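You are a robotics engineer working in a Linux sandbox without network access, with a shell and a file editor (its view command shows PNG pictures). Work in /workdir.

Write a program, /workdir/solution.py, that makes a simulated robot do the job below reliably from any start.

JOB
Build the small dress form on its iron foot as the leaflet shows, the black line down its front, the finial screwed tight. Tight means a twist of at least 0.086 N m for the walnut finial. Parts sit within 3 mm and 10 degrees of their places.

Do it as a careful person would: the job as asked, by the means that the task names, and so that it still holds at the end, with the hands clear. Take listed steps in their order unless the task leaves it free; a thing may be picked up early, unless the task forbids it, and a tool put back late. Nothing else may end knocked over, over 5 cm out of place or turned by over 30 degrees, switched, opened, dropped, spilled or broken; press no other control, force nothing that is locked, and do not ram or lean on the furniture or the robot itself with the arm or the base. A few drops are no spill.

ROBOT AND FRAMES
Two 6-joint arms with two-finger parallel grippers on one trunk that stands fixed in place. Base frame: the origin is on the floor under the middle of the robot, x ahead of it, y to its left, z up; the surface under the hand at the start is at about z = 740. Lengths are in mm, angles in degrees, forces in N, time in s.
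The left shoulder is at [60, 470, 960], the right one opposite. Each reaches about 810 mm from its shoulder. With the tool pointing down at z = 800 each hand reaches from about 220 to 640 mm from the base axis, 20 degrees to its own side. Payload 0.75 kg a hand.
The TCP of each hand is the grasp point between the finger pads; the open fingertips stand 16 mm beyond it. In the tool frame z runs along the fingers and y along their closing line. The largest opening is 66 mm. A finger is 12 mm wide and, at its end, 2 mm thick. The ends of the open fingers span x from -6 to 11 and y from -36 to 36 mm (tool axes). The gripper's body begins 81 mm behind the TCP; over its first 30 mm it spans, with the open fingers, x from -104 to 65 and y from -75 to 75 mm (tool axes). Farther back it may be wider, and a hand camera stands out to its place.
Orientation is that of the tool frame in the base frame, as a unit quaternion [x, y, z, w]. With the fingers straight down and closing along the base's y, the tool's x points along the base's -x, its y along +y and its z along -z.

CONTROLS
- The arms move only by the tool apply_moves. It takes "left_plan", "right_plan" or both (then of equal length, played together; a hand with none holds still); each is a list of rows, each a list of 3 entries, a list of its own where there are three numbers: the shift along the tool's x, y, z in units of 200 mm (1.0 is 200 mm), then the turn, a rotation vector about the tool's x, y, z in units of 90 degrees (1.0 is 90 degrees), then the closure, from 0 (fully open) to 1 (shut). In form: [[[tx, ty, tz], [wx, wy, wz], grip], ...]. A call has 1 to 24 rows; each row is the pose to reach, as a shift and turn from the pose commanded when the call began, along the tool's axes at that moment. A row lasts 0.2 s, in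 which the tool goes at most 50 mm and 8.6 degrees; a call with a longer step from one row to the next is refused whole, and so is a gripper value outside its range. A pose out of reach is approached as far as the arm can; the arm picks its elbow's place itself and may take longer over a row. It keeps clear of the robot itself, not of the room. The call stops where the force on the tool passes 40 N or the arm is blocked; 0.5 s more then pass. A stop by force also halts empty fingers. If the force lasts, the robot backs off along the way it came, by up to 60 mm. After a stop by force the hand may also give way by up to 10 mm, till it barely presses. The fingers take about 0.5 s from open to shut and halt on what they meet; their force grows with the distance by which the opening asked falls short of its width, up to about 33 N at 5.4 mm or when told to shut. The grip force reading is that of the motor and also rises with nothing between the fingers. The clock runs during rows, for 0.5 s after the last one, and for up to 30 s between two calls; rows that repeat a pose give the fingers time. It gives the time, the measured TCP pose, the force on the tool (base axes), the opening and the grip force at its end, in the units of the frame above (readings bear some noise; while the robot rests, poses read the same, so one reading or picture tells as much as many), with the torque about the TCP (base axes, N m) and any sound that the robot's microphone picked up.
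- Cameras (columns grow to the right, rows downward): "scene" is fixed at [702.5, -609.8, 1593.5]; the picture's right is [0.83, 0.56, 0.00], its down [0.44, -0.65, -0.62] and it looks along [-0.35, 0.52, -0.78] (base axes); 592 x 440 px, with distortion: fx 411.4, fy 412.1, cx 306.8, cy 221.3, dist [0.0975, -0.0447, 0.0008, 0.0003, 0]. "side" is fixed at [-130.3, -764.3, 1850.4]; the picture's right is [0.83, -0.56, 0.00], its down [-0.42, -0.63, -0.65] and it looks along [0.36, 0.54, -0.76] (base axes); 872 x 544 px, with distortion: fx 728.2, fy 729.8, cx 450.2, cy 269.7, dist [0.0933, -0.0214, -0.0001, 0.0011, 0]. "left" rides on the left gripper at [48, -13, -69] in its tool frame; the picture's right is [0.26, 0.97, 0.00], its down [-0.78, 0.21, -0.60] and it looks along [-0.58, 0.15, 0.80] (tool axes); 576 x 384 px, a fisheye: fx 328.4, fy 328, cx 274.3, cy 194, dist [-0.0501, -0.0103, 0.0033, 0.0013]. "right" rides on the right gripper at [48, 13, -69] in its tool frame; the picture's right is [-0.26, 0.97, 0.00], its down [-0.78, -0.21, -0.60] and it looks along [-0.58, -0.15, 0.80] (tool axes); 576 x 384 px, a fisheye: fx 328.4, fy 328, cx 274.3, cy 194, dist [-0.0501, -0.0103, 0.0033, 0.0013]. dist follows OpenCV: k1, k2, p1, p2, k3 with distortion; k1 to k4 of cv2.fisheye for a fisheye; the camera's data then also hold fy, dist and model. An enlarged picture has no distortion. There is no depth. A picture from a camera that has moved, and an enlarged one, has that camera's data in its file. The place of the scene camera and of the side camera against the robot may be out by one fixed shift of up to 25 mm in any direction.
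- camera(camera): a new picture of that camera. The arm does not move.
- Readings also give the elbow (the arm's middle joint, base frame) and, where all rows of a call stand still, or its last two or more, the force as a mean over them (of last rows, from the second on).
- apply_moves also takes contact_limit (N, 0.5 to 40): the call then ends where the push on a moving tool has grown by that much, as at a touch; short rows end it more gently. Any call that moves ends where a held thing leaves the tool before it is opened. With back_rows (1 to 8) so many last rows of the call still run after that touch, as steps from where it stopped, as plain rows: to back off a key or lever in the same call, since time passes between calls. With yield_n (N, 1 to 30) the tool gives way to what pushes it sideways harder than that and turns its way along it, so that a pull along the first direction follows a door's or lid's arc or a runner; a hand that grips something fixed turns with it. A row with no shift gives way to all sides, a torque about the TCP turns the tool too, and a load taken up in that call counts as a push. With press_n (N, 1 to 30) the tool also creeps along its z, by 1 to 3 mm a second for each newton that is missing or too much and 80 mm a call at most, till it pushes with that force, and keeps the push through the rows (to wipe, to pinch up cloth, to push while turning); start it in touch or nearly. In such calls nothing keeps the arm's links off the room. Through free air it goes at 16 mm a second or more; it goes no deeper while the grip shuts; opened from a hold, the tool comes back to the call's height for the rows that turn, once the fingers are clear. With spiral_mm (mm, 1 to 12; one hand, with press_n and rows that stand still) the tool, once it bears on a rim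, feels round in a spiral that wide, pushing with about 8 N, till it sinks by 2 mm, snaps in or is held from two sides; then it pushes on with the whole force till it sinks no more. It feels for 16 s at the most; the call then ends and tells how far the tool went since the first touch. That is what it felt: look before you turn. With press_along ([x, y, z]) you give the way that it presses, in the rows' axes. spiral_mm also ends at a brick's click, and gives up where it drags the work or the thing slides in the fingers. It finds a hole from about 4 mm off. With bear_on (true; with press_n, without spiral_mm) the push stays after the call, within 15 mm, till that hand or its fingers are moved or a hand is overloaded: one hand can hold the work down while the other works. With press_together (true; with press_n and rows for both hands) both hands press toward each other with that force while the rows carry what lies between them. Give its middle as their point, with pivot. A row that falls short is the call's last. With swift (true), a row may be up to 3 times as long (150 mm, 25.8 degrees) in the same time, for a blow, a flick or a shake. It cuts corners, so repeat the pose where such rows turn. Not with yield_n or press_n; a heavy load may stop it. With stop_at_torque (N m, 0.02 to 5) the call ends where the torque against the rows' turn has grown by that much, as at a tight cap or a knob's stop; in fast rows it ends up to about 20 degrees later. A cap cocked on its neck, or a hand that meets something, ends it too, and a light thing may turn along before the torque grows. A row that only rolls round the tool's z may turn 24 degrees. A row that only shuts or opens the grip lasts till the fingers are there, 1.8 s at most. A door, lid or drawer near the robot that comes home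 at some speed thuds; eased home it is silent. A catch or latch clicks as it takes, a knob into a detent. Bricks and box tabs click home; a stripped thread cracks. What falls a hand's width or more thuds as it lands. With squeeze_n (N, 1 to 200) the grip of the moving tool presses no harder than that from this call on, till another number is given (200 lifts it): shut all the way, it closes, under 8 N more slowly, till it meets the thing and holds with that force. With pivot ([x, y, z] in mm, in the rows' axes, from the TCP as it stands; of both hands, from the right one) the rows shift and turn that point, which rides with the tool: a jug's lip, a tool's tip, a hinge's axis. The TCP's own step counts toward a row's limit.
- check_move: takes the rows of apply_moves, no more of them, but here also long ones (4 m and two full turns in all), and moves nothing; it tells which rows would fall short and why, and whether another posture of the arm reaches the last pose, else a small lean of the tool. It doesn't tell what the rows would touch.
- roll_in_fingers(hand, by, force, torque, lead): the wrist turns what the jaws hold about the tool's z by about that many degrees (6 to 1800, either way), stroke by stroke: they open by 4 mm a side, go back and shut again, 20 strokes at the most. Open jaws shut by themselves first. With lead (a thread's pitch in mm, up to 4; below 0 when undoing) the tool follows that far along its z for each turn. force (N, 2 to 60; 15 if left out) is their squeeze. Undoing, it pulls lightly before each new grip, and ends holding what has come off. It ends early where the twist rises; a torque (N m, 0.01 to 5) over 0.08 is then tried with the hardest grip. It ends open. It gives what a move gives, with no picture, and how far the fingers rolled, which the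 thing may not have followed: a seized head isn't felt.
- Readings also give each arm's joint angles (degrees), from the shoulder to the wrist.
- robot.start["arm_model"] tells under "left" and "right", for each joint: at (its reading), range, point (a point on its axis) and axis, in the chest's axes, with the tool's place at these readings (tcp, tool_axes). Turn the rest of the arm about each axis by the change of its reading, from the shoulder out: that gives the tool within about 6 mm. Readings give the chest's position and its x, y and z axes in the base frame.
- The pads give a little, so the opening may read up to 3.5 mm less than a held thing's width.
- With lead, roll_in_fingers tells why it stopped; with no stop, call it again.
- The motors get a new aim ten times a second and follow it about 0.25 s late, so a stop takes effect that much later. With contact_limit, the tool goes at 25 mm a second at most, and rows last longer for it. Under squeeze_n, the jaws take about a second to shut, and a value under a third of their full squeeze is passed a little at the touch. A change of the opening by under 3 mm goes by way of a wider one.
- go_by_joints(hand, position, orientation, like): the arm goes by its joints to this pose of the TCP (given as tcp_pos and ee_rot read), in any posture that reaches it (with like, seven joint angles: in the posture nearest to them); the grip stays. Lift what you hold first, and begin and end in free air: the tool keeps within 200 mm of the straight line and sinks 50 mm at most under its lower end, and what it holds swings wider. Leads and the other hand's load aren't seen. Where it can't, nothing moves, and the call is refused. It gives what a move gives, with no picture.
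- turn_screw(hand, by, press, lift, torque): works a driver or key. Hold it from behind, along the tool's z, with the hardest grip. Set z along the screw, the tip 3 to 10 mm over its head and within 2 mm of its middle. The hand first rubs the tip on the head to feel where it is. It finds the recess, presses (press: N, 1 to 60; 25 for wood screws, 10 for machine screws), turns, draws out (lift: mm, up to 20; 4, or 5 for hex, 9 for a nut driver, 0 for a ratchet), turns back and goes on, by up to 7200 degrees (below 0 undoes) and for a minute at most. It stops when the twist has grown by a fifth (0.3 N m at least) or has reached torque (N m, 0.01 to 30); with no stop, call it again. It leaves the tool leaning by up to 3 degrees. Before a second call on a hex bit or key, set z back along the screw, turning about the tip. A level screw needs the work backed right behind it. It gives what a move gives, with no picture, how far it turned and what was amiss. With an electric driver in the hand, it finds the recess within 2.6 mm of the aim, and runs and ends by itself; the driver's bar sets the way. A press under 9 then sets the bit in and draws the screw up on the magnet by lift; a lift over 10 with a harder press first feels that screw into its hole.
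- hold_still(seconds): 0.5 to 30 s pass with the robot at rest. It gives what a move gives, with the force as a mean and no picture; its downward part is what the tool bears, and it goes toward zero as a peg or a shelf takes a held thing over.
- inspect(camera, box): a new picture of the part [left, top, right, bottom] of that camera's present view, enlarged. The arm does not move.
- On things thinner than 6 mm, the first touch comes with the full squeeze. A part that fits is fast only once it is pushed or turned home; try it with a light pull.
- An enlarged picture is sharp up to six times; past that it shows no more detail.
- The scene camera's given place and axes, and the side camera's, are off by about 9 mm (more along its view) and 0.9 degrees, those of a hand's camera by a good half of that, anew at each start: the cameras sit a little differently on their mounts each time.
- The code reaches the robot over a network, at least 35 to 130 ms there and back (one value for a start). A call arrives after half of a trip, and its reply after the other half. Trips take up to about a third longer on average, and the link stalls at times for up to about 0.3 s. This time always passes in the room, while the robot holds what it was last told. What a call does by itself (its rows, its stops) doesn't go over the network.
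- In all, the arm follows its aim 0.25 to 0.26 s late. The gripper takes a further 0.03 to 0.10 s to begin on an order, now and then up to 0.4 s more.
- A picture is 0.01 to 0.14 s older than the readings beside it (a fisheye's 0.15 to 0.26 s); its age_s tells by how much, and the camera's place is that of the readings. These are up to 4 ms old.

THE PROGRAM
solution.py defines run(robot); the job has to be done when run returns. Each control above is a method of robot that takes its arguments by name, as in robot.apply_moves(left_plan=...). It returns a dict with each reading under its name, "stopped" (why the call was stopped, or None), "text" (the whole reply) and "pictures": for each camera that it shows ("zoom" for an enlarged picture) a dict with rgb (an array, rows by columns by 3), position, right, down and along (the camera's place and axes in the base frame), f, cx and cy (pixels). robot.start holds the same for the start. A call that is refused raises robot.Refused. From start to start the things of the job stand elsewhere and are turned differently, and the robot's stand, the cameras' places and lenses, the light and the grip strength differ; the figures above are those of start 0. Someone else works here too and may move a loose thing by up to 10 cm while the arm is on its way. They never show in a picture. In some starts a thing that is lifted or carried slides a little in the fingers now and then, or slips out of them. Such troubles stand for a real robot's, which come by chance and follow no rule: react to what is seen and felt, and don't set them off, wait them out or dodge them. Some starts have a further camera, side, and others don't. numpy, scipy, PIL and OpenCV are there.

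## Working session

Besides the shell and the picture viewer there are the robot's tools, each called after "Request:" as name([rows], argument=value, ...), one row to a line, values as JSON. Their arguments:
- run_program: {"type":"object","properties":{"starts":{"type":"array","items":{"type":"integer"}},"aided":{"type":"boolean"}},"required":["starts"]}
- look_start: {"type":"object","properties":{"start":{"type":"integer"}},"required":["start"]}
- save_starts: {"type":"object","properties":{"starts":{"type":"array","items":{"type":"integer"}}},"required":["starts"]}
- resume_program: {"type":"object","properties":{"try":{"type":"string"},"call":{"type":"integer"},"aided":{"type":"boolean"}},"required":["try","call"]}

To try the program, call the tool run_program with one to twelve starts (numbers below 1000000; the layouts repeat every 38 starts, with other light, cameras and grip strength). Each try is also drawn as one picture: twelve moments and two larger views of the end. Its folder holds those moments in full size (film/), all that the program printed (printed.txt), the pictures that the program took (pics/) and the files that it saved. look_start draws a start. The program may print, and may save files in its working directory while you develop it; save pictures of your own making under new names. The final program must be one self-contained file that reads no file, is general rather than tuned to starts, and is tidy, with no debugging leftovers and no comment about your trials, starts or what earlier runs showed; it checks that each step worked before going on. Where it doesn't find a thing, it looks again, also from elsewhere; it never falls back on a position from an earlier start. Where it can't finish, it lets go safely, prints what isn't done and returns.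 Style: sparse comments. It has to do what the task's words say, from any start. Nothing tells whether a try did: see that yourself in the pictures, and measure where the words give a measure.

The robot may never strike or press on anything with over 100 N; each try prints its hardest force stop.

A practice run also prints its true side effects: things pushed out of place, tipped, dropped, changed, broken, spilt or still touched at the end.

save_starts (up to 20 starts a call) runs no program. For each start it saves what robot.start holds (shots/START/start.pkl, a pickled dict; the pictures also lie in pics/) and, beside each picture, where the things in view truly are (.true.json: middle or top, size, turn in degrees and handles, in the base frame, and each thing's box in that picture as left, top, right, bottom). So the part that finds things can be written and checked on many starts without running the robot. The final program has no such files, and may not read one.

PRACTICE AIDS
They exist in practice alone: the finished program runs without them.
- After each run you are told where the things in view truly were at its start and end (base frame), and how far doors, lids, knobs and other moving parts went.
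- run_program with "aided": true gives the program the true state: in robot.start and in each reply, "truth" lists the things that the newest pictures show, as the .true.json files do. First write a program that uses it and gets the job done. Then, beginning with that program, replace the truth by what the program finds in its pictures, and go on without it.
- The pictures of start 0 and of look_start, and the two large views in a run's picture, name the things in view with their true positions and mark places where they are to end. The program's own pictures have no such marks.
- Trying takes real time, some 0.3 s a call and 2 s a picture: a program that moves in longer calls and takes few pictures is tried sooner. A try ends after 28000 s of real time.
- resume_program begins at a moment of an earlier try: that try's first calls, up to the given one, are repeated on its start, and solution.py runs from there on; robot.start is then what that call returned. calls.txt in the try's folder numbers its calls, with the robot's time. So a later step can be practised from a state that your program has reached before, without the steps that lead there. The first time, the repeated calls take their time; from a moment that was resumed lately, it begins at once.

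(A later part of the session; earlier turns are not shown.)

```bash
cd /workdir && cat src/c_vision.py src/d_arm.py
```

```text
# ---------------------------------------------------------------- pictures

# Ranges of hue, saturation and value.
PAINTS = {"red": (-8, 12, .45, 1, 110, 255), "orange": (19, 34, .55, 1, 150, 255),
          "yellow": (44, 64, .45, 1, 140, 255), "green": (90, 125, .35, 1, 60, 255),
          "teal": (155, 185, .35, 1, 80, 255), "blue": (218, 248, .3, 1, 70, 255),
          "purple": (280, 330, .3, 1, 60, 255), "linen": (25, 65, .15, .52, 130, 255),
          "walnut": (12, 30, .3, .75, 35, 200), "brass": (30, 56, .4, 1, 60, 255),
          "iron": (-60, 42, 0, .3, 25, 130), "silver": (-180, 180, 0, .33, 70, 255),
          "white": (-180, 180, 0, .2, 170, 255)}


def contrast(change):
    """Size of a change of log colour, in which hue counts for more than brightness."""
    r, g, b = change[..., 0], change[..., 1], change[..., 2]
    return np.sqrt(np.maximum(2 * (r * r + g * g + b * b) - 5 / 9 * (r + g + b) ** 2, 0))


class Pinhole:
    def __init__(self, camera_pose, f, centre, size):
        self.pose, self.f, self.centre, self.size = camera_pose, f, np.array(centre), np.array(size)

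    @property
    def eye(self):
        return self.pose[:3, 3]

    def pixel(self, points):
        seen = (points - self.eye) @ self.pose[:3, :3]
        return seen[..., :2] / np.maximum(seen[..., 2:], 2) * self.f + self.centre

    def ray(self, pixel):
        xy = (np.asarray(pixel, float) - self.centre) / self.f
        return np.concatenate([xy, np.ones_like(xy[..., :1])], -1) @ self.pose[:3, :3].T

    def shows(self, points, margin=3):
        pixels = self.pixel(points)
        return ((pixels > margin) & (pixels < self.size - 1 - margin)).all(-1)

    def grain(self, point):
        """Millimetres per pixel at a point."""
        return max((point - self.eye) @ self.pose[:3, 2], 20) / self.f

    def outline(self, part, T, count):
        """About `count` points on the edges that a part at pose T shows, their pixels and their normals there."""
        eye = apply(inv(T), self.eye)
        edges = [solid.points[solid.edges_from(eye)] for solid in part.solids]
        owner = np.repeat(np.arange(len(edges)), [len(e) for e in edges])
        ends = np.concatenate(edges)
        seen = self.pixel(apply(T, ends))
        run = np.r_[0, np.cumsum(norm(seen[:, 1] - seen[:, 0]) + 1e-9)]
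        at = (np.arange(count) + 0.5) * run[-1] / count
        i = np.searchsorted(run, at) - 1
        ways = ends[i, 1] - ends[i, 0]
        points = ends[i, 0] + ways * ((at - run[i]) / (run[i + 1] - run[i]))[:, None]
        keep = unhidden(part, eye, points, owner[i])
        points, ways = apply(T, points[keep]), unit(ways[keep]) @ T[:3, :3].T
        pixels = self.pixel(points)
        return points, pixels, unit(self.pixel(points + 0.05 * ways) - pixels)[:, ::-1] * [1, -1]

    def patches(self, part, T):
        """For each paint of a part, points that ought to show it."""
        owner = np.repeat(np.arange(len(part.solids)), [len(solid.probes) for solid in part.solids])
        probes = np.concatenate([solid.probes for solid in part.solids])
        keep = unhidden(part, apply(inv(T), self.eye), probes, owner)
        return [(solid.paint, apply(T, probes[keep & (owner == k)])) for k, solid in enumerate(part.solids)
                if solid.paint and keep[owner == k].any()]


def unhidden(part, eye, points, owner):
    keep = np.ones(len(points), bool)
    for k, solid in enumerate(part.solids):
        if not solid.flat:
            test = keep & (owner != k)
            keep[test] = ~solid.hides(eye, points[test], -0.5)
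    return keep


class View(Pinhole):
    """An enlarged picture. Blockers, each (solid, pose, margin), are what stands in its way."""

    def __init__(self, picture, camera, shaded=False):
        super().__init__(None, picture["f"], (picture["cx"], picture["cy"]), picture["rgb"].shape[1::-1])
        self.tone = cv2.GaussianBlur(np.log(picture["rgb"].astype(np.float32) + 40), (0, 0), 0.9)
        self.camera, self.shaded = camera, shaded
        self.motors, self.width = (camera.arm.motors, camera.arm.width) if camera.arm else (None, None)
        self.refresh()

    def refresh(self):
        arm = self.camera.arm
        self.pose = self.camera.pose(self.motors)
        self.blockers = [(FINGER, T, 1.5) for T in finger_poses(arm.fk(self.motors + arm.offset), self.width)] \
            if arm else []

    def clear(self, points, blockers=()):
        keep = self.shows(points)
        for solid, T, margin in [*self.blockers, *blockers]:
            into = inv(T)
            keep[keep] = ~solid.hides(apply(into, self.eye), apply(into, points[keep]), margin)
        return keep

    def sample(self, pixels, image=None):
        return cv2.remap(self.tone if image is None else image, pixels.astype(np.float32), None, cv2.INTER_LINEAR,
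                         borderMode=cv2.BORDER_REPLICATE)

    def find_edges(self, pixels, normals, reach):
        """For each pixel, the offset along its normal to the likeliest edge, and that edge's strength (0 to 1)."""
        steps = np.arange(-int(reach) - 2, int(reach) + 3, dtype=float)
        across = normals[:, None, ::-1] * [1, -1]
        lanes = [self.sample(pixels[:, None] + normals[:, None] * steps[:, None] + k * across) for k in (-2, 0, 2)]
        mean = sum(lanes) / 3
        slope = contrast(mean[:, 2:] - mean[:, :-2]) / 2
        skew = contrast(lanes[2] - lanes[0])[:, 2:-2] / 4
        before, here, after = slope[:, :-2], slope[:, 1:-1], slope[:, 2:]
        clean = np.maximum(here - 1.2 * skew - 0.004, 0)
        strength = clean / (clean + 0.025) * ((here >= before) & (here > after))
        offset = steps[2:-2] + np.clip(0.5 * (after - before) / np.maximum(2 * here - before - after, 1e-6), -1, 1)
        best = (strength * np.exp(-(offset / reach) ** 2)).argmax(1)
        rows = np.arange(len(best))
        return offset[rows, best], strength[rows, best]


def likeness(tone, paint, shaded):
    """How well colours match a paint, from 0 to 1. Overexposed ones may be paler, those under the hand darker."""
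    h0, h1, s0, s1, v0, v1 = PAINTS[paint]
    h, s, v = cv2.split(cv2.cvtColor(np.maximum(np.exp(tone) - 40, 1), cv2.COLOR_RGB2HSV))
    off_hue = np.maximum(np.abs(wrap(h - (h0 + h1) / 2)) - (h1 - h0) / 2, 0) * np.minimum(s / 0.2, 1)
    s0, v0 = s0 - 0.02 * (v - 240).clip(0, 12), v0 * (0.4 if shaded else 1)
    return np.exp(-(off_hue / 6) ** 2 - ((s - s.clip(s0, s1)) / 0.12) ** 2 - (np.log(v / v.clip(v0, v1)) / 0.3) ** 2)


class Chart(Pinhole):
    """A view redrawn coarsely, square to the x-y plane of `frame`, to try many places of a part at once."""

    def __init__(self, view, frame, radius, grain, blockers=(), faint=0.04):
        eye, size = apply(inv(frame), view.eye), int(2 * radius / grain)
        super().__init__(frame @ pose(eye, (180, 0, 0)), eye[2] / grain,
                         size / 2 + eye[:2] * [1, -1] / grain, (size, size))
        grid = self.eye + eye[2] * self.ray(np.dstack(np.meshgrid(np.arange(size), np.arange(size))))
        blur = 0.4 * grain / view.grain(frame[:3, 3])
        self.tone = view.sample(view.pixel(grid), cv2.GaussianBlur(view.tone, (0, 0), blur))
        known = view.shows(grid).astype(np.uint8)
        for solid, T, _ in [*view.blockers, *blockers]:
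            corners = self.pixel(apply(T, solid.corners)).clip(-1e5, 1e5)
            cv2.fillConvexPoly(known, cv2.convexHull(corners.astype(np.int32)), 0)
        self.known = cv2.erode(known, np.ones((5, 5))) > 0
        gx, gy = cv2.Sobel(self.tone, -1, 1, 0) / 8, cv2.Sobel(self.tone, -1, 0, 1) / 8
        slopes = [contrast(gx * math.cos(a) + gy * math.sin(a)) for a in np.arange(8) * math.pi / 8]
        self.step, self.shaded, self.edges, self.paints = grain, view.shaded, [], {}
        for k in range(8):
            clean = np.maximum(slopes[k] - 1.2 * slopes[k - 4], 0)
            clean /= clean + faint
            clean = (cv2.dilate(clean, np.ones((3, 3))) + clean) / 2
            self.edges.append(cv2.GaussianBlur(np.where(self.known, clean, np.float32(0.2)), (0, 0), 0.7))

    def slide(self, part, T, radius):
        """The best score, and its pose, among the shifts of pose T within the plane."""
        grain = self.grain(apply(T, part.middle))
        n = math.ceil(radius / grain)

        def mean(images, pixels):
            corners = np.clip(np.round(pixels).astype(int) - n, 0, self.size - 2 * n - 1).tolist()
            return sum(im[y:y + 2 * n + 1, x:x + 2 * n + 1] for im, (x, y) in zip(images, corners)) / len(corners)

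        _, pixels, normals = self.outline(part, T, 80)
        facing = np.round(np.arctan2(normals[:, 1], normals[:, 0]) / math.pi * 8).astype(int) % 8
        score = mean([self.edges[k] for k in facing], pixels)
        for paint, points in self.patches(part, T):
            score = score * (0.4 + 0.6 * mean(itertools.repeat(self.paint(paint)), self.pixel(points)))
        y, x = np.unravel_index(score.argmax(), score.shape)
        return float(score[y, x]), moved(T, self.pose[:3, :2] @ [x - n, y - n] * grain)

    def paint(self, name):
        if name not in self.paints:
            self.paints[name] = np.where(self.known, likeness(self.tone, name, self.shaded), np.float32(0.2))
        return self.paints[name]

    def hints(self, part, radius):
        """Where all the paints of a part show within that distance."""
        grain, found = self.step, True
        for solid in part.solids[:2]:
            if solid.paint:
                k = max(2, int(0.5 * np.ptp(solid.corners, axis=0)[:2].min() / grain))
                solid_there = (cv2.blur(self.paint(solid.paint), (k, k)) > 0.5).astype(np.uint8)
                found = found & (cv2.dilate(solid_there, np.ones((int(2 * radius / grain),) * 2)) > 0)
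        return found


class Fit:
    """A part's pose, fitted to the edges of a view from a guess whose doubt (mm, degrees; base axes) is given."""

    def __init__(self, view, part, guess, doubt, blockers=(), reach=3.0):
        prior = np.diag(1 / np.square(doubt, dtype=float))
        self.grain = grain = view.grain(apply(guess, part.middle))
        self.pose, self.quality, self.share, self.afloat = guess, 0.0, 0.0, 0.0
        count = int(np.clip(4 * part.radius / grain, 100, 320))
        for reach in np.geomspace(np.clip(reach / grain, 4, 30), 2.5, 6):
            points, pixels, normals = view.outline(part, self.pose, count)
            keep = view.clear(points, blockers)
            if keep.sum() < 20:
                return
            points, pixels, normals = points[keep], pixels[keep], normals[keep]
            miss, strength = view.find_edges(pixels, normals, reach)
            seen = apply(inv(view.pose), points)
            pull = np.c_[normals, -(normals * seen[:, :2]).sum(1) / seen[:, 2]] * view.f / seen[:, 2:]
            pull = pull @ view.pose[:3, :3].T
            rates = np.c_[pull, np.radians(np.cross(points - self.pose[:3, 3], pull))]
            back, hold, step = np.concatenate(gap(self.pose, guess)), prior * (reach / 2.5) ** 2, np.zeros(6)
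            for width in (reach, reach / 2, reach / 3):
                weight = strength / (1 + ((miss - rates @ step) / width) ** 2) ** 2 / (1 + (0.25 / grain) ** 2)
                step = np.linalg.solve((rates.T * weight) @ rates + hold, rates.T @ (weight * miss) + hold @ back)
            self.pose = moved(self.pose, step[:3], step[3:])
        close = np.exp(-((miss - rates @ step) / max(1.2, 0.35 / grain)) ** 2)
        self.share = keep.mean()
        self.quality = (close * np.minimum(strength / 0.4, 1)).mean() * min(1.0, 0.6 + 0.6 * self.share)
        for paint, points in view.patches(part, self.pose):
            points = points[view.clear(points, blockers)]
            match = likeness(view.sample(view.pixel(points)[None]), paint, view.shaded).mean() if len(points) else 0.3
            self.quality *= min(1.0, 0.5 + 1.2 * match)


class Camera:
    def __init__(self, robot, name, arm=None):
        self.robot, self.name, self.arm = robot, name, arm
        self.lens = lens = robot.start["pictures"][name]
        u, _, v = np.linalg.svd(np.c_[lens["right"], lens["down"], lens["along"]])
        self.mount = pose(lens["position"])
        self.mount[:3, :3] = u @ v
        if arm:
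            self.mount = inv(arm.tool) @ self.mount
        self.error, self.doubt = np.zeros(6), [4.0] * 3 + [0.4] * 3

    def pose(self, motors):
        carrier = self.arm.fk(motors + self.arm.offset) if self.arm else np.eye(4)
        return carrier @ pose(self.error[:3], self.error[3:]) @ self.mount

    def take(self, centre, radius):
        """A view of a ball of space, or None where the camera does not see it."""
        lens, size = self.lens, self.lens["rgb"].shape[1::-1]
        centre = apply(inv(self.pose(self.arm and self.arm.motors)), centre)
        rim = apply(levelled(pose(centre), unit(centre)), oval(0, radius, n=16))
        angle = np.minimum(np.arctan2(norm(rim[:, :2]), rim[:, 2]), 0.75)
        out = angle if self.arm else np.tan(angle)
        out = out * (1 + lens["dist"][0] * out ** 2 + lens["dist"][1] * out ** 4)
        pixels = (unit(rim[:, :2]) * out[:, None] * lens["f"] + [lens["cx"], lens["cy"]]).clip(0, size)
        if centre[2] <= 0 or np.ptp(pixels, axis=0).min() < 20:
            return None
        box = np.r_[pixels.min(0), pixels.max(0)].round().astype(int).tolist()
        return View(self.robot.inspect(camera=self.name, box=box)["pictures"]["zoom"], self, norm(centre) < 220)


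# ---------------------------------------------------------------- arms

CRANK, LINK, HAND, OPENING = 59.6, 300.0, 199.7, 66.0
LOWEST, HIGHEST = np.array([-165, -60, 14, -165, 13, -165]), np.array([165, 68, 160, 165, 121, 165])
PARK = np.array([0.0, -25, 108, 0, 97, 0])
PLAY, LEARNING = np.array([0.28, 0.7, 0.4, 0.03, 0.02, 0.2]), np.array([0.4, 0.6, 0.5, 0.05, 0.05, 0.1])
PAD = np.array([2.5, 0.0, 9.0])
FINGER = Solid([rectangle(-75, -20, 20, 5, 26), rectangle(-45, -28, 30, 4, 28),
                rectangle(-22, -19, 20, 2.5, 22), rectangle(16, -2.5, 8, 0, 2)])


class Trouble(Exception):
    """A step did not work out."""


def finger_poses(tool, width):
    return [tool @ np.diag([1, side, 1, 1]) @ pose((0, width / 2, 0)) for side in (1, -1)]


def finger_ends(tool, width):
    return np.concatenate([apply(T, FINGER.points[-4:]) for T in finger_poses(tool, width)])


def hinge(axis, angle, shift=(0, 0, 0)):
    c, s = math.cos(math.radians(angle)), math.sin(math.radians(angle))
    x, y, z = shift
    if axis == "y":
        return np.array([[c, 0, s, x], [0, 1, 0, y], [-s, 0, c, z], [0, 0, 0, 1]])
    return np.array([[c, -s, 0, x], [s, c, 0, y], [0, 0, 1, z], [0, 0, 0, 1]])


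class Arm:
    """Works in true joint angles: what the motors read, plus offsets that the pictures give."""

    def __init__(self, robot, side):
        self.robot, self.side = robot, side
        self.shoulder = np.add(robot.start["chest position"], robot.start["arm_model"][side]["point"][1])
        self.offset, self.sag, self.trend = np.zeros(6), np.zeros(6), np.zeros(6)
        self.closure, self.load, self.grip, self.astray = 0.0, None, None, False
        self.read(robot.start)
        self.command = self.aim = self.motors
        self.camera = Camera(robot, side, self)

    def fk(self, q):
        return (hinge("z", q[0], self.shoulder) @ hinge("y", q[1]) @ hinge("y", q[2], (CRANK, 0, LINK))
                @ hinge("z", q[3], (0, 0, LINK)) @ hinge("y", q[4]) @ hinge("z", q[5], (0, 0, HAND)))

    def ik(self, T):
        x, y, z = T[:3, 3] - HAND * T[:3, 2] - self.shoulder
        upper, crank = math.hypot(CRANK, LINK), math.degrees(math.atan2(CRANK, LINK))
        d = min(max(math.hypot(x, y, z), 20), upper + LINK - 1e-6)
        swing, lean = math.degrees(math.atan2(y, x)), math.degrees(math.atan2(math.hypot(x, y), z))
        first = lean - math.degrees(math.acos((upper ** 2 + d * d - LINK ** 2) / (2 * upper * d))) - crank
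        second = lean + math.degrees(math.acos((LINK ** 2 + d * d - upper ** 2) / (2 * LINK * d)))
        M = (hinge("z", swing) @ hinge("y", second)).T @ T
        wrist = math.atan2(M[1, 2], M[0, 2]), math.acos(max(-1, min(1, M[2, 2]))), math.atan2(M[2, 1], -M[2, 0])
        return np.array([swing, first, second - first, *map(math.degrees, wrist)])

    def solve(self, T, spare=0):
        q, spare = self.ik(T), spare * np.array([1, 0.25, 0.8, 1, 0.5, 1])
        return q if ((q > LOWEST + spare) & (q < HIGHEST - spare)).all() else None

    @property
    def joints(self):
        return self.motors + self.offset

    @property
    def tool(self):
        return self.fk(self.joints)

    @property
    def load_pose(self):
        return self.tool @ inv(self.grip)

    def read(self, reply):
        *axis, w = reply[self.side + "_ee_rot"]
        turn = unit(axis) * 2 * math.degrees(math.atan2(norm(axis), w))
        self.motors = self.ik(pose(reply[self.side + "_tcp_pos"], turn))
        self.width, self.twist = reply[self.side + "_width"], reply[self.side + "_wrist_torque"][2]
        return reply

    def reset(self, q):
        """Goes to a posture by the robot's own path, after which the commanded pose is known exactly."""
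        T = self.fk(q - self.offset)
        turn = np.radians(turn_of(T))
        mirror = 1 if self.side == "right" else -1
        self.read(self.robot.go_by_joints(
            hand=self.side, position=T[:3, 3].tolist(),
            orientation=[*(unit(turn) * math.sin(norm(turn) / 2)).tolist(), math.cos(norm(turn) / 2)],
            like=np.insert((q - self.offset) * [mirror, 1, 1, mirror, 1, mirror], 2, 0).tolist()))
        self.command, self.aim, self.astray = q - self.offset, q, False

    def send(self, commands, **options):
        """Plays motor commands, one a row, or more where the step is too long for one."""
        path = []
        for a, b in zip([self.command, *commands], commands):
            shift, turn = gap(self.fk(a), self.fk(b))
            most = 8.2 if np.abs(a - b)[:5].max() > 1e-6 else 23
            path += list(np.linspace(a, b, int(max(norm(shift) / 47, norm(turn) / most)) + 2)[1:])
        for first in range(0, len(path), 24):
            start = inv(self.fk(self.command))
            steps = [start @ self.fk(q) for q in path[first:first + 24]]
            rows = [[(T[:3, 3] / 200).tolist(), (turn_of(T) / 90).tolist(), self.closure] for T in steps]
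            reply = self.read(self.robot.apply_moves(**{self.side + "_plan": rows}, **options))
            self.command = path[first + len(rows) - 1]
            if reply["stopped"] or norm(gap(self.fk(self.command), self.fk(self.motors))[0]) > 45:
                self.command, self.aim, self.astray = self.motors, self.joints, True
                if "torque grew" in (reply["stopped"] or ""):
                    break
                raise Trouble(f"the {self.side} arm stopped: {reply['stopped'] or 'short of its aim'}")
        return reply

    def roll(self, by, pace=22.0, **options):
        """Turns the last joint alone, by `pace` degrees a row."""
        path = np.linspace(self.command, self.command + [0, 0, 0, 0, 0, by], int(abs(by) / pace) + 2)[1:]
        for stretch in np.array_split(path, int(abs(by) / 155) + 1):
            self.send(stretch, **options)
        self.aim = self.joints

    def follow(self, path, rest=1):
        """Plays postures, one a row, leading each joint by its friction."""
        commands = []
        for q in path:
            self.trend = np.clip(self.trend + (q - self.aim) / 0.1, -1, 1)
            self.aim = q
            commands.append(q - self.offset + self.sag + PLAY * self.trend)
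        self.send(commands + commands[-1:] * rest)

    def travel(self, stations):
        """Sweeps through postures in free air, gently at both ends."""
        stations = [self.aim, *stations]
        dense = np.concatenate([np.linspace(a, b, 25) for a, b in zip(stations, stations[1:])])
        poses = [self.fk(q) for q in dense]
        steps = [max(norm(s) / 40, norm(t) / 7.2) + 1e-6 for s, t in map(gap, poses, poses[1:])]
        run = np.r_[0, np.cumsum(steps)]
        calls = math.ceil(run[-1] / 21)
        rows = np.arange(math.ceil(run[-1] / calls + 1))
        pace = np.minimum(np.minimum(rows, rows[::-1]) + 0.5, 1)
        for k in range(calls):
            at = (k + np.cumsum(pace) / pace.sum()) * run[-1] / calls
            self.follow(np.transpose([np.interp(at, run, column) for column in dense.T]), int(k == calls - 1))
        self.learn()

    def learn(self):
        self.sag = (self.sag + LEARNING * (self.aim - self.joints)).clip(-2, 2)
        self.aim = self.joints

    def relax(self):
        """From the next row on, no joint strains against its friction, so that none slips by itself."""
        self.aim, self.trend = self.joints, np.zeros(6)

    def glide(self, T, step=12.0, rest=1):
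        """Moves the tool along a straight line."""
        start = self.fk(self.aim)
        shift, turn = gap(start, T)
        n = math.ceil(max(norm(shift) / step, norm(turn) / 6, 0.5))
        path = [self.ik(moved(start, shift * k / n, turn * k / n)) for k in range(1, n + 1)]
        for first in range(0, n, 22):
            self.follow(path[first:first + 22], rest)

    def open(self, width=OPENING):
        self.closure = max(0.0, 1 - width / OPENING)
        self.send([self.command])

    def shut(self):
        self.open(0)
```

```bash
cd /workdir && cat src/e_bench.py
```

```text
# ---------------------------------------------------------------- what is where

FOUND, SURE = 0.52, 0.68
JOINT_DOUBT = [1, 0.7, 0.7, 2.5, 2, 5]


class Bench:
    """The known places of things, and the sightings from which the arms and their cameras are calibrated."""

    def __init__(self, arms):
        self.arms = arms
        self.kit, self.board, self.leaflet = make_kit(), make_board(), make_leaflet()
        self.table = 740.0
        self.trails, self.old_trails = {}, []

    def standing(self, *without):
        return [(part, part.pose) for part in self.kit if part.pose is not None and part not in without]

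    def missing(self):
        return [part for part in self.kit if part.pose is None]

    def blockers(self, view, centre, radius, *without):
        """The known parts that may hide a ball of space."""
        ray = centre - view.eye
        return [(part.solids[0], T, 1.0) for part, T in self.standing(*without)
                if (part.centre - view.eye) @ ray > 0 and view.eye[2] > T[2, 3] + part.top
                and norm(np.cross(part.centre - view.eye, unit(ray))) < radius + part.radius]

    def on_board(self, points):
        """How far inside the board's edge points lie."""
        return (BOARD[:2] - np.abs(apply(inv(self.board.pose), points)[..., :2])).min(-1)

    def from_brink(self, points):
        """How far points lie from the table's near edge, which is just past the board's."""
        return apply(inv(self.board.pose), points)[..., 0] + BOARD[0] + 25

    def rested(self, view, part, fit):
        """A fitted pose, moved along the line of sight until it rests on the board or on the table."""
        T = fit.pose
        centre = apply(T, part.middle)
        inside = self.on_board(centre) if self.board.pose is not None else 20
        if tilt_of(T) < (12 if inside > 8 else 4):
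            T = placed(levelled(T), part.middle, centre)
            inside += 8
        level = self.table + BOARD[2] * (inside > 2)
        ray = unit(centre - view.eye)
        fit.afloat = (level - apply(T, part.corners)[:, 2].min()) / ray[2]
        doubt = depth_doubt(view, part, fit)
        if abs(fit.afloat) > 4 * doubt + 1:
            return fit.pose
        return moved(T, ray * fit.afloat / (1 + (1.3 / doubt) ** 2))

    def note(self, view, part, fit):
        """Takes a fit as the place of a loose part."""
        T = self.rested(view, part, fit)
        if part.pose is None or norm(gap(part.pose, T)[0]) > 8:
            self.forget(part)
        part.pose = T
        self.log(view, part, fit)

    def log(self, view, part, fit):
        if view.camera.arm:
            seen = apply(inv(view.pose), apply(fit.pose, part.middle))
            self.trails.setdefault(part, []).append((view.camera, view.motors, seen, depth_doubt(view, part, fit)))

    def forget(self, part):
        if part in self.trails:
            self.old_trails.append((self.trails.pop(part), self.known_height(part)))
        part.pose = None

    def known_height(self, part):
        flat = part.pose is not None and tilt_of(part.pose) < 1 and part.pose[2, 3] < self.table + 22
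        if flat and (self.board.pose is None or self.on_board(part.centre) > 8):
            return BOARD[2] + part.middle[2]
        return None

    def calibrate(self):
        """Joint offsets, camera mounts and table height that make all sightings of each thing agree."""
        knobs = [(arm, values, i) for arm in self.arms for values in (arm.offset, arm.camera.error) for i in range(6)]
        prior = 1 / np.square(sum((JOINT_DOUBT + arm.camera.doubt for arm in self.arms), []) + [3.0])
        trails = self.old_trails + [(trail, self.known_height(part)) for part, trail in self.trails.items()]
        for tolerance in (40, 15, 6, 3, 2.5):
            errors = np.array([values[i] for _, values, i in knobs] + [self.table - 740])
            H = np.diag(prior / (1 + prior * errors ** 2 / 4))
            g, cache = -H @ errors, {}
            for trail, height in trails:
                terms = []
                for camera, motors, seen, depth in trail:
                    if id(motors) not in cache:
                        cache[id(motors)] = camera_rates(camera, motors, knobs)
                    C, rates = cache[id(motors)]
                    ray = C[:3, :3] @ unit(seen)
                    spread = np.eye(3) * (0.3 + 0.0015 * norm(seen)) ** 2 + np.outer(ray, ray) * depth ** 2
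                    terms.append((apply(C, seen), (rates @ np.r_[seen, 1]).T, np.linalg.inv(spread)))
                if height:
                    rates = np.zeros((3, len(prior)))
                    rates[2, -1] = 1
                    terms.append((UP * (self.table + height), rates, np.diag([0, 0, 4.0])))
                places, rates, weights = map(np.array, zip(*terms))
                W = weights
                for _ in range(4):
                    miss = places - np.linalg.solve(W.sum(0), np.einsum("nij,nj->i", W, places))
                    off = np.einsum("ni,nij,nj->n", miss, weights, miss)
                    used, W = W, weights / (1 + off / tolerance ** 2)[:, None, None]
                rates = rates - np.linalg.solve(used.sum(0), (used @ rates).sum(0))
                H += np.einsum("nia,nib->ab", rates, used @ rates)
                g -= np.einsum("ni,nia->a", miss, used @ rates)
            step = np.linalg.solve(H, g)
            for (_, values, i), change in zip(knobs, step):
                values[i] += change
            self.table += step[-1]
        for arm in self.arms:
            arm.aim = arm.joints

    def spot(self, view, part, guesses, radius, doubt=(6, 6, 6, 5, 5, 10), blockers=()):
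        """The best fit of a part within a distance of guesses that share their middle, or None."""
        if view is None:
            return None
        centre = apply(guesses[0], part.middle)
        sight = unit(view.eye - centre)
        normal = UP if sight[2] > 0.5 else sight
        extent = radius + 1.1 * part.radius / (sight @ normal) + 4
        blockers = [*blockers, *self.blockers(view, centre, extent, part)]
        grain = max(1.4 * view.grain(centre), extent / 90, part.radius / 45)
        chart = Chart(view, levelled(pose(centre), normal), extent, grain)
        slides = [chart.slide(part, T, radius) for T in guesses]
        fit = best([best_fit(view, chart, part, slides, doubt, blockers),
                    Fit(view, part, guesses[0], doubt, blockers, 2)])
        shifts = [sight * nearer for nearer in (0, 3, -3, 7, -7)] + [*chart.pose[:3, :2].T, *-chart.pose[:3, :2].T]
        for _ in range(2):
            if view.shaded and doubt[2] > 1 and 0.2 < fit.quality < 0.8:
                fit = best([fit] + [Fit(view, part, moved(fit.pose, shift), doubt, blockers, 1.5) for shift in shifts])
        return fit if fit.quality > FOUND else None

    def scan(self, view, parts, beyond=60, tumbled=False):
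        """Searches a whole view, up to a distance beyond the board, for loose parts: a list of (part, fit)."""
        level = self.table + BOARD[2]
        cell = np.clip(0.11 * (view.eye[2] - level), 20, 50)
        cells = np.array([(x, y, level) for x in np.arange(200 + cell, 850, 2 * cell)
                          for y in np.arange(-900, 900, 2 * cell)])
        cells = cells[view.clear(cells[:, None] + rectangle(14, -cell, cell, -cell, cell) * [0.6, 0.6, 1]).any(1)]
        cells = cells[self.in_range(cells, beyond, cell)]
        if not len(cells) or not parts:
            return []
        centre, radius = (cells.min(0) + cells.max(0)) / 2 + UP * 14, np.ptp(cells, axis=0).max() / 2 + cell + 75
        sheet = [] if self.leaflet.pose is None else [(self.leaflet.solids[0], self.leaflet.pose, 5.0)]
        chart = Chart(view, pose(centre), radius, max(1.3, radius / 250), sheet + self.blockers(view, centre, radius))
        columns, rows = chart.pixel(cells + UP * 14).astype(int).T
        found = []
        for part in parts:
            attitudes = part.attitudes(tumbled)
            hinted = cells[chart.hints(part, cell + 0.4 * part.radius)[rows, columns]]
            scores = [max(chart.slide(part, moved(T, c), cell + 2)[0] for T in attitudes[::2]) for c in hinted]
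            for k in np.argsort(scores)[::-1][:3]:
                if scores[k] > max(0.15, 0.7 * max(scores)):
                    slides = [chart.slide(part, moved(T, hinted[k]), cell + 2) for T in attitudes]
                    blockers = sheet + self.blockers(view, hinted[k], 2 * cell + part.radius)
                    fit = best_fit(view, chart, part, slides, (15, 15, 15, 5, 5, 10), blockers)
                    if fit.quality > FOUND + 0.08 * part.round and fit.share > 0.6:
                        found.append((part, fit))
        return [(part, fit) for part, fit in found if self.in_range(fit.pose[:3, 3], beyond)]

    def in_range(self, points, beyond, slack=0):
        if self.board.pose is None:
            return points[..., 0] < 700 + slack
        return (self.on_board(points) > -beyond - slack) & (self.from_brink(points) > -15 - slack)

    def adopt(self, sightings, slack=3):
        """Gives the parts that have no place yet those free places that, taken together, suit them best."""
        scores, spots, poses = np.zeros((len(self.kit), len(sightings))), [], {}
        for view, part, fit in sightings:
            T = self.rested(view, part, fit)
            centre = apply(T, part.middle)
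            score = fit.quality / (1 + (fit.afloat / (depth_doubt(view, part, fit) + slack) / 3) ** 4)
            taken = any(other.distance(apply(inv(U), [[*centre[:2], other.centre[2]]]))[0] < 5
                        for other, U in self.standing() if abs(other.centre[2] - centre[2]) < 40
                        and (other.name != "foot" or part.last_seen is None or across(other.centre, centre) < 22))
            refuted = part.missed_at is not None and across(part.missed_at, centre) < 12
            if part.pose is None and score > FOUND - 0.04 and not taken and not refuted:
                spots.append(centre)
                key = self.kit.index(part), int(np.argmax(across(np.array(spots), centre) < 20 + slack))
                score += 0.3 * (part.radius > 33)
                if score > scores[key]:
                    scores[key], poses[key] = score, T
        for key in zip(*linear_sum_assignment(scores, maximize=True)):
            if key in poses:
                self.kit[key[0]].pose = poses[key]

    def gather(self, views, wanted, slack):
        sightings = []
        for view in views:
            hits = self.scan(view, wanted)
            sightings += [(view, *hit) for hit in hits]
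            self.adopt([(view, part, fit) for part, fit in hits if part.radius > 33 and fit.quality > 0.75], slack)
            wanted = [part for part in wanted if part.pose is None]
        self.adopt(sightings, slack)

    def find_fingertips(self, camera, views):
        """Corrects a hand camera's mount by where it sees its own fingers."""
        tips, mount, needed = make_fingertips(), camera.mount, SURE
        for view in views:
            view.pose, view.blockers = mount, []
            guesses = [pose(unit(view.eye) * nearer) for nearer in sorted(range(-24, 25, 3), key=abs)]
            fit = self.spot(view, tips, guesses, 18, [10] * 3 + [0.4] * 3)
            if fit and fit.quality > needed:
                camera.mount, camera.doubt[:3], needed = inv(fit.pose) @ mount, [0.4] * 3, fit.quality
        trace("tips", needed * 100, *gap(mount, camera.mount))
        for view in views:
            view.refresh()

    def digest(self, views):
        """Finds the kit and the board in overlapping views from both hands, and calibrates on them."""
        for arm in self.arms:
            self.find_fingertips(arm.camera, [view for view in views if view.camera is arm.camera])
        self.gather(views, [part for part in self.kit if part.radius > 33], 15)
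        self.review(views, 55)
        self.find_board(views)
        self.gather(views, self.missing(), 3)
        self.review(views, 8)

    def review(self, views, radius):
        self.trails, best = {}, {}
        for view in views:
            for part, T in self.standing():
                fit = view.clear(part.centre[None])[0] and self.spot(view, part, [T], radius, (15, 15, 15, 4, 4, 10))
                if fit and fit.share > 0.6:
                    self.log(view, part, fit)
                    if part not in best or fit.quality > best[part][1].quality:
                        best[part] = view, fit, inv(view.pose) @ fit.pose
        self.calibrate()
        for view in views:
            view.refresh()
        for part, (view, fit, seen) in best.items():
            fit.pose = view.pose @ seen
            part.pose = self.rested(view, part, fit)

    def find_board(self, views):
        places = np.array([part.centre for part, _ in self.standing()])
        frame = pose((*(places.min(0) + places.max(0))[:2] / 2, self.table + BOARD[2]))
        total, count = 0, 0
        for view in views:
            chart = Chart(view, frame, 680, 3.5, faint=0.02)
            total, count = total + np.array(chart.edges) * chart.known, count + chart.known
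        chart.edges = (total + 0.05) / (count + 0.25)
        self.board.pose = max((chart.slide(self.board, frame @ spin(yaw), 220) for yaw in np.arange(-20, 20, 0.7)),
                              key=lambda slide: slide[0])[1]
        for doubt in (3, 0.2):
            for view in views:
                fit = Fit(view, self.board, self.board.pose, [doubt, doubt, 1e-3, 1e-4, 1e-4, doubt / 5], reach=5)
                if fit.quality > 0.3:
                    self.board.pose = fit.pose

    def find_leaflet(self, cameras):
        """Trues the fixed cameras on the board. Unseen, the leaflet is taken to stand right at the board's edge."""
        board, leaflet, needed = self.board, self.leaflet, FOUND
        leaflet.pose = board.pose @ pose((BOARD[0] + 30, 0, -BOARD[2]))
        for camera in cameras:
            view = camera.take(board.centre + UP * 60, 520)
            fit = self.spot(view, board, [board.pose], 40, (20, 20, 20, 1, 1, 1.5))
            if fit:
                camera.mount = board.pose @ inv(fit.pose) @ camera.mount
                view.refresh()
                guess = board.pose @ pose((BOARD[0] + 80, 0, -BOARD[2]))
                chart = Chart(view, pose(apply(guess, leaflet.middle)), 750, 5, faint=0.03)
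                slides = [chart.slide(leaflet, guess @ pose((0, y, 0), (0, 0, yaw)), 45)
                          for y in (-135, -45, 45, 135) for yaw in range(-20, 21, 2)]
                for _, T in sorted(slides, key=lambda slide: -slide[0])[:5]:
                    fit = Fit(view, leaflet, T, (30, 30, 2, 0.3, 2, 3), reach=12)
                    if fit.quality > needed:
                        leaflet.pose, needed = levelled(fit.pose), fit.quality


def depth_doubt(view, part, fit):
    return 0.4 + norm(fit.pose[:3, 3] - view.eye) * (0.1 + 0.3 * fit.grain) / part.radius


def camera_rates(camera, motors, knobs):
    """A hand camera's pose, and how it changes with each calibrated value."""
    C = camera.pose(motors)
    rates = np.zeros((len(knobs) + 1, 3, 4))
    for k, (arm, values, i) in enumerate(knobs):
        if arm is camera.arm:
            values[i] += 0.01
            rates[k] = (camera.pose(motors) - C)[:3] / 0.01
            values[i] -= 0.01
    return C, rates


def best(fits):
    return max(fits, key=lambda fit: fit.quality)


def best_fit(view, chart, part, slides, doubt, blockers):
    """Fits the best few distinct slides, and, if none convinces, the best one leaning each way."""
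    starts = []
    for _, T in sorted(slides, key=lambda slide: -slide[0]):
        if len(starts) < 3 and all(norm(gap(T, other)[1]) > 40 for other in starts):
            starts.append(T)
    reach = max(2.5, 2 * chart.step)
    fit = best(Fit(view, part, T, doubt, blockers, reach) for T in starts)
    if 0.2 < fit.quality < SURE and doubt[3] > 2 and part.name != "finial":
        centre = apply(fit.pose, part.middle)
        leans = [placed(moved(T, 0, heading(way) * lean), part.middle, centre)
                 for T in starts[:2] for way in range(0, 360, 45) for lean in (16, 36)]
        leans = sorted((chart.slide(part, T, 8) for T in leans), key=lambda slide: -slide[0])[:3]
        fit = best([fit] + [Fit(view, part, T, doubt, blockers, reach) for _, T in leans])
    return fit
```

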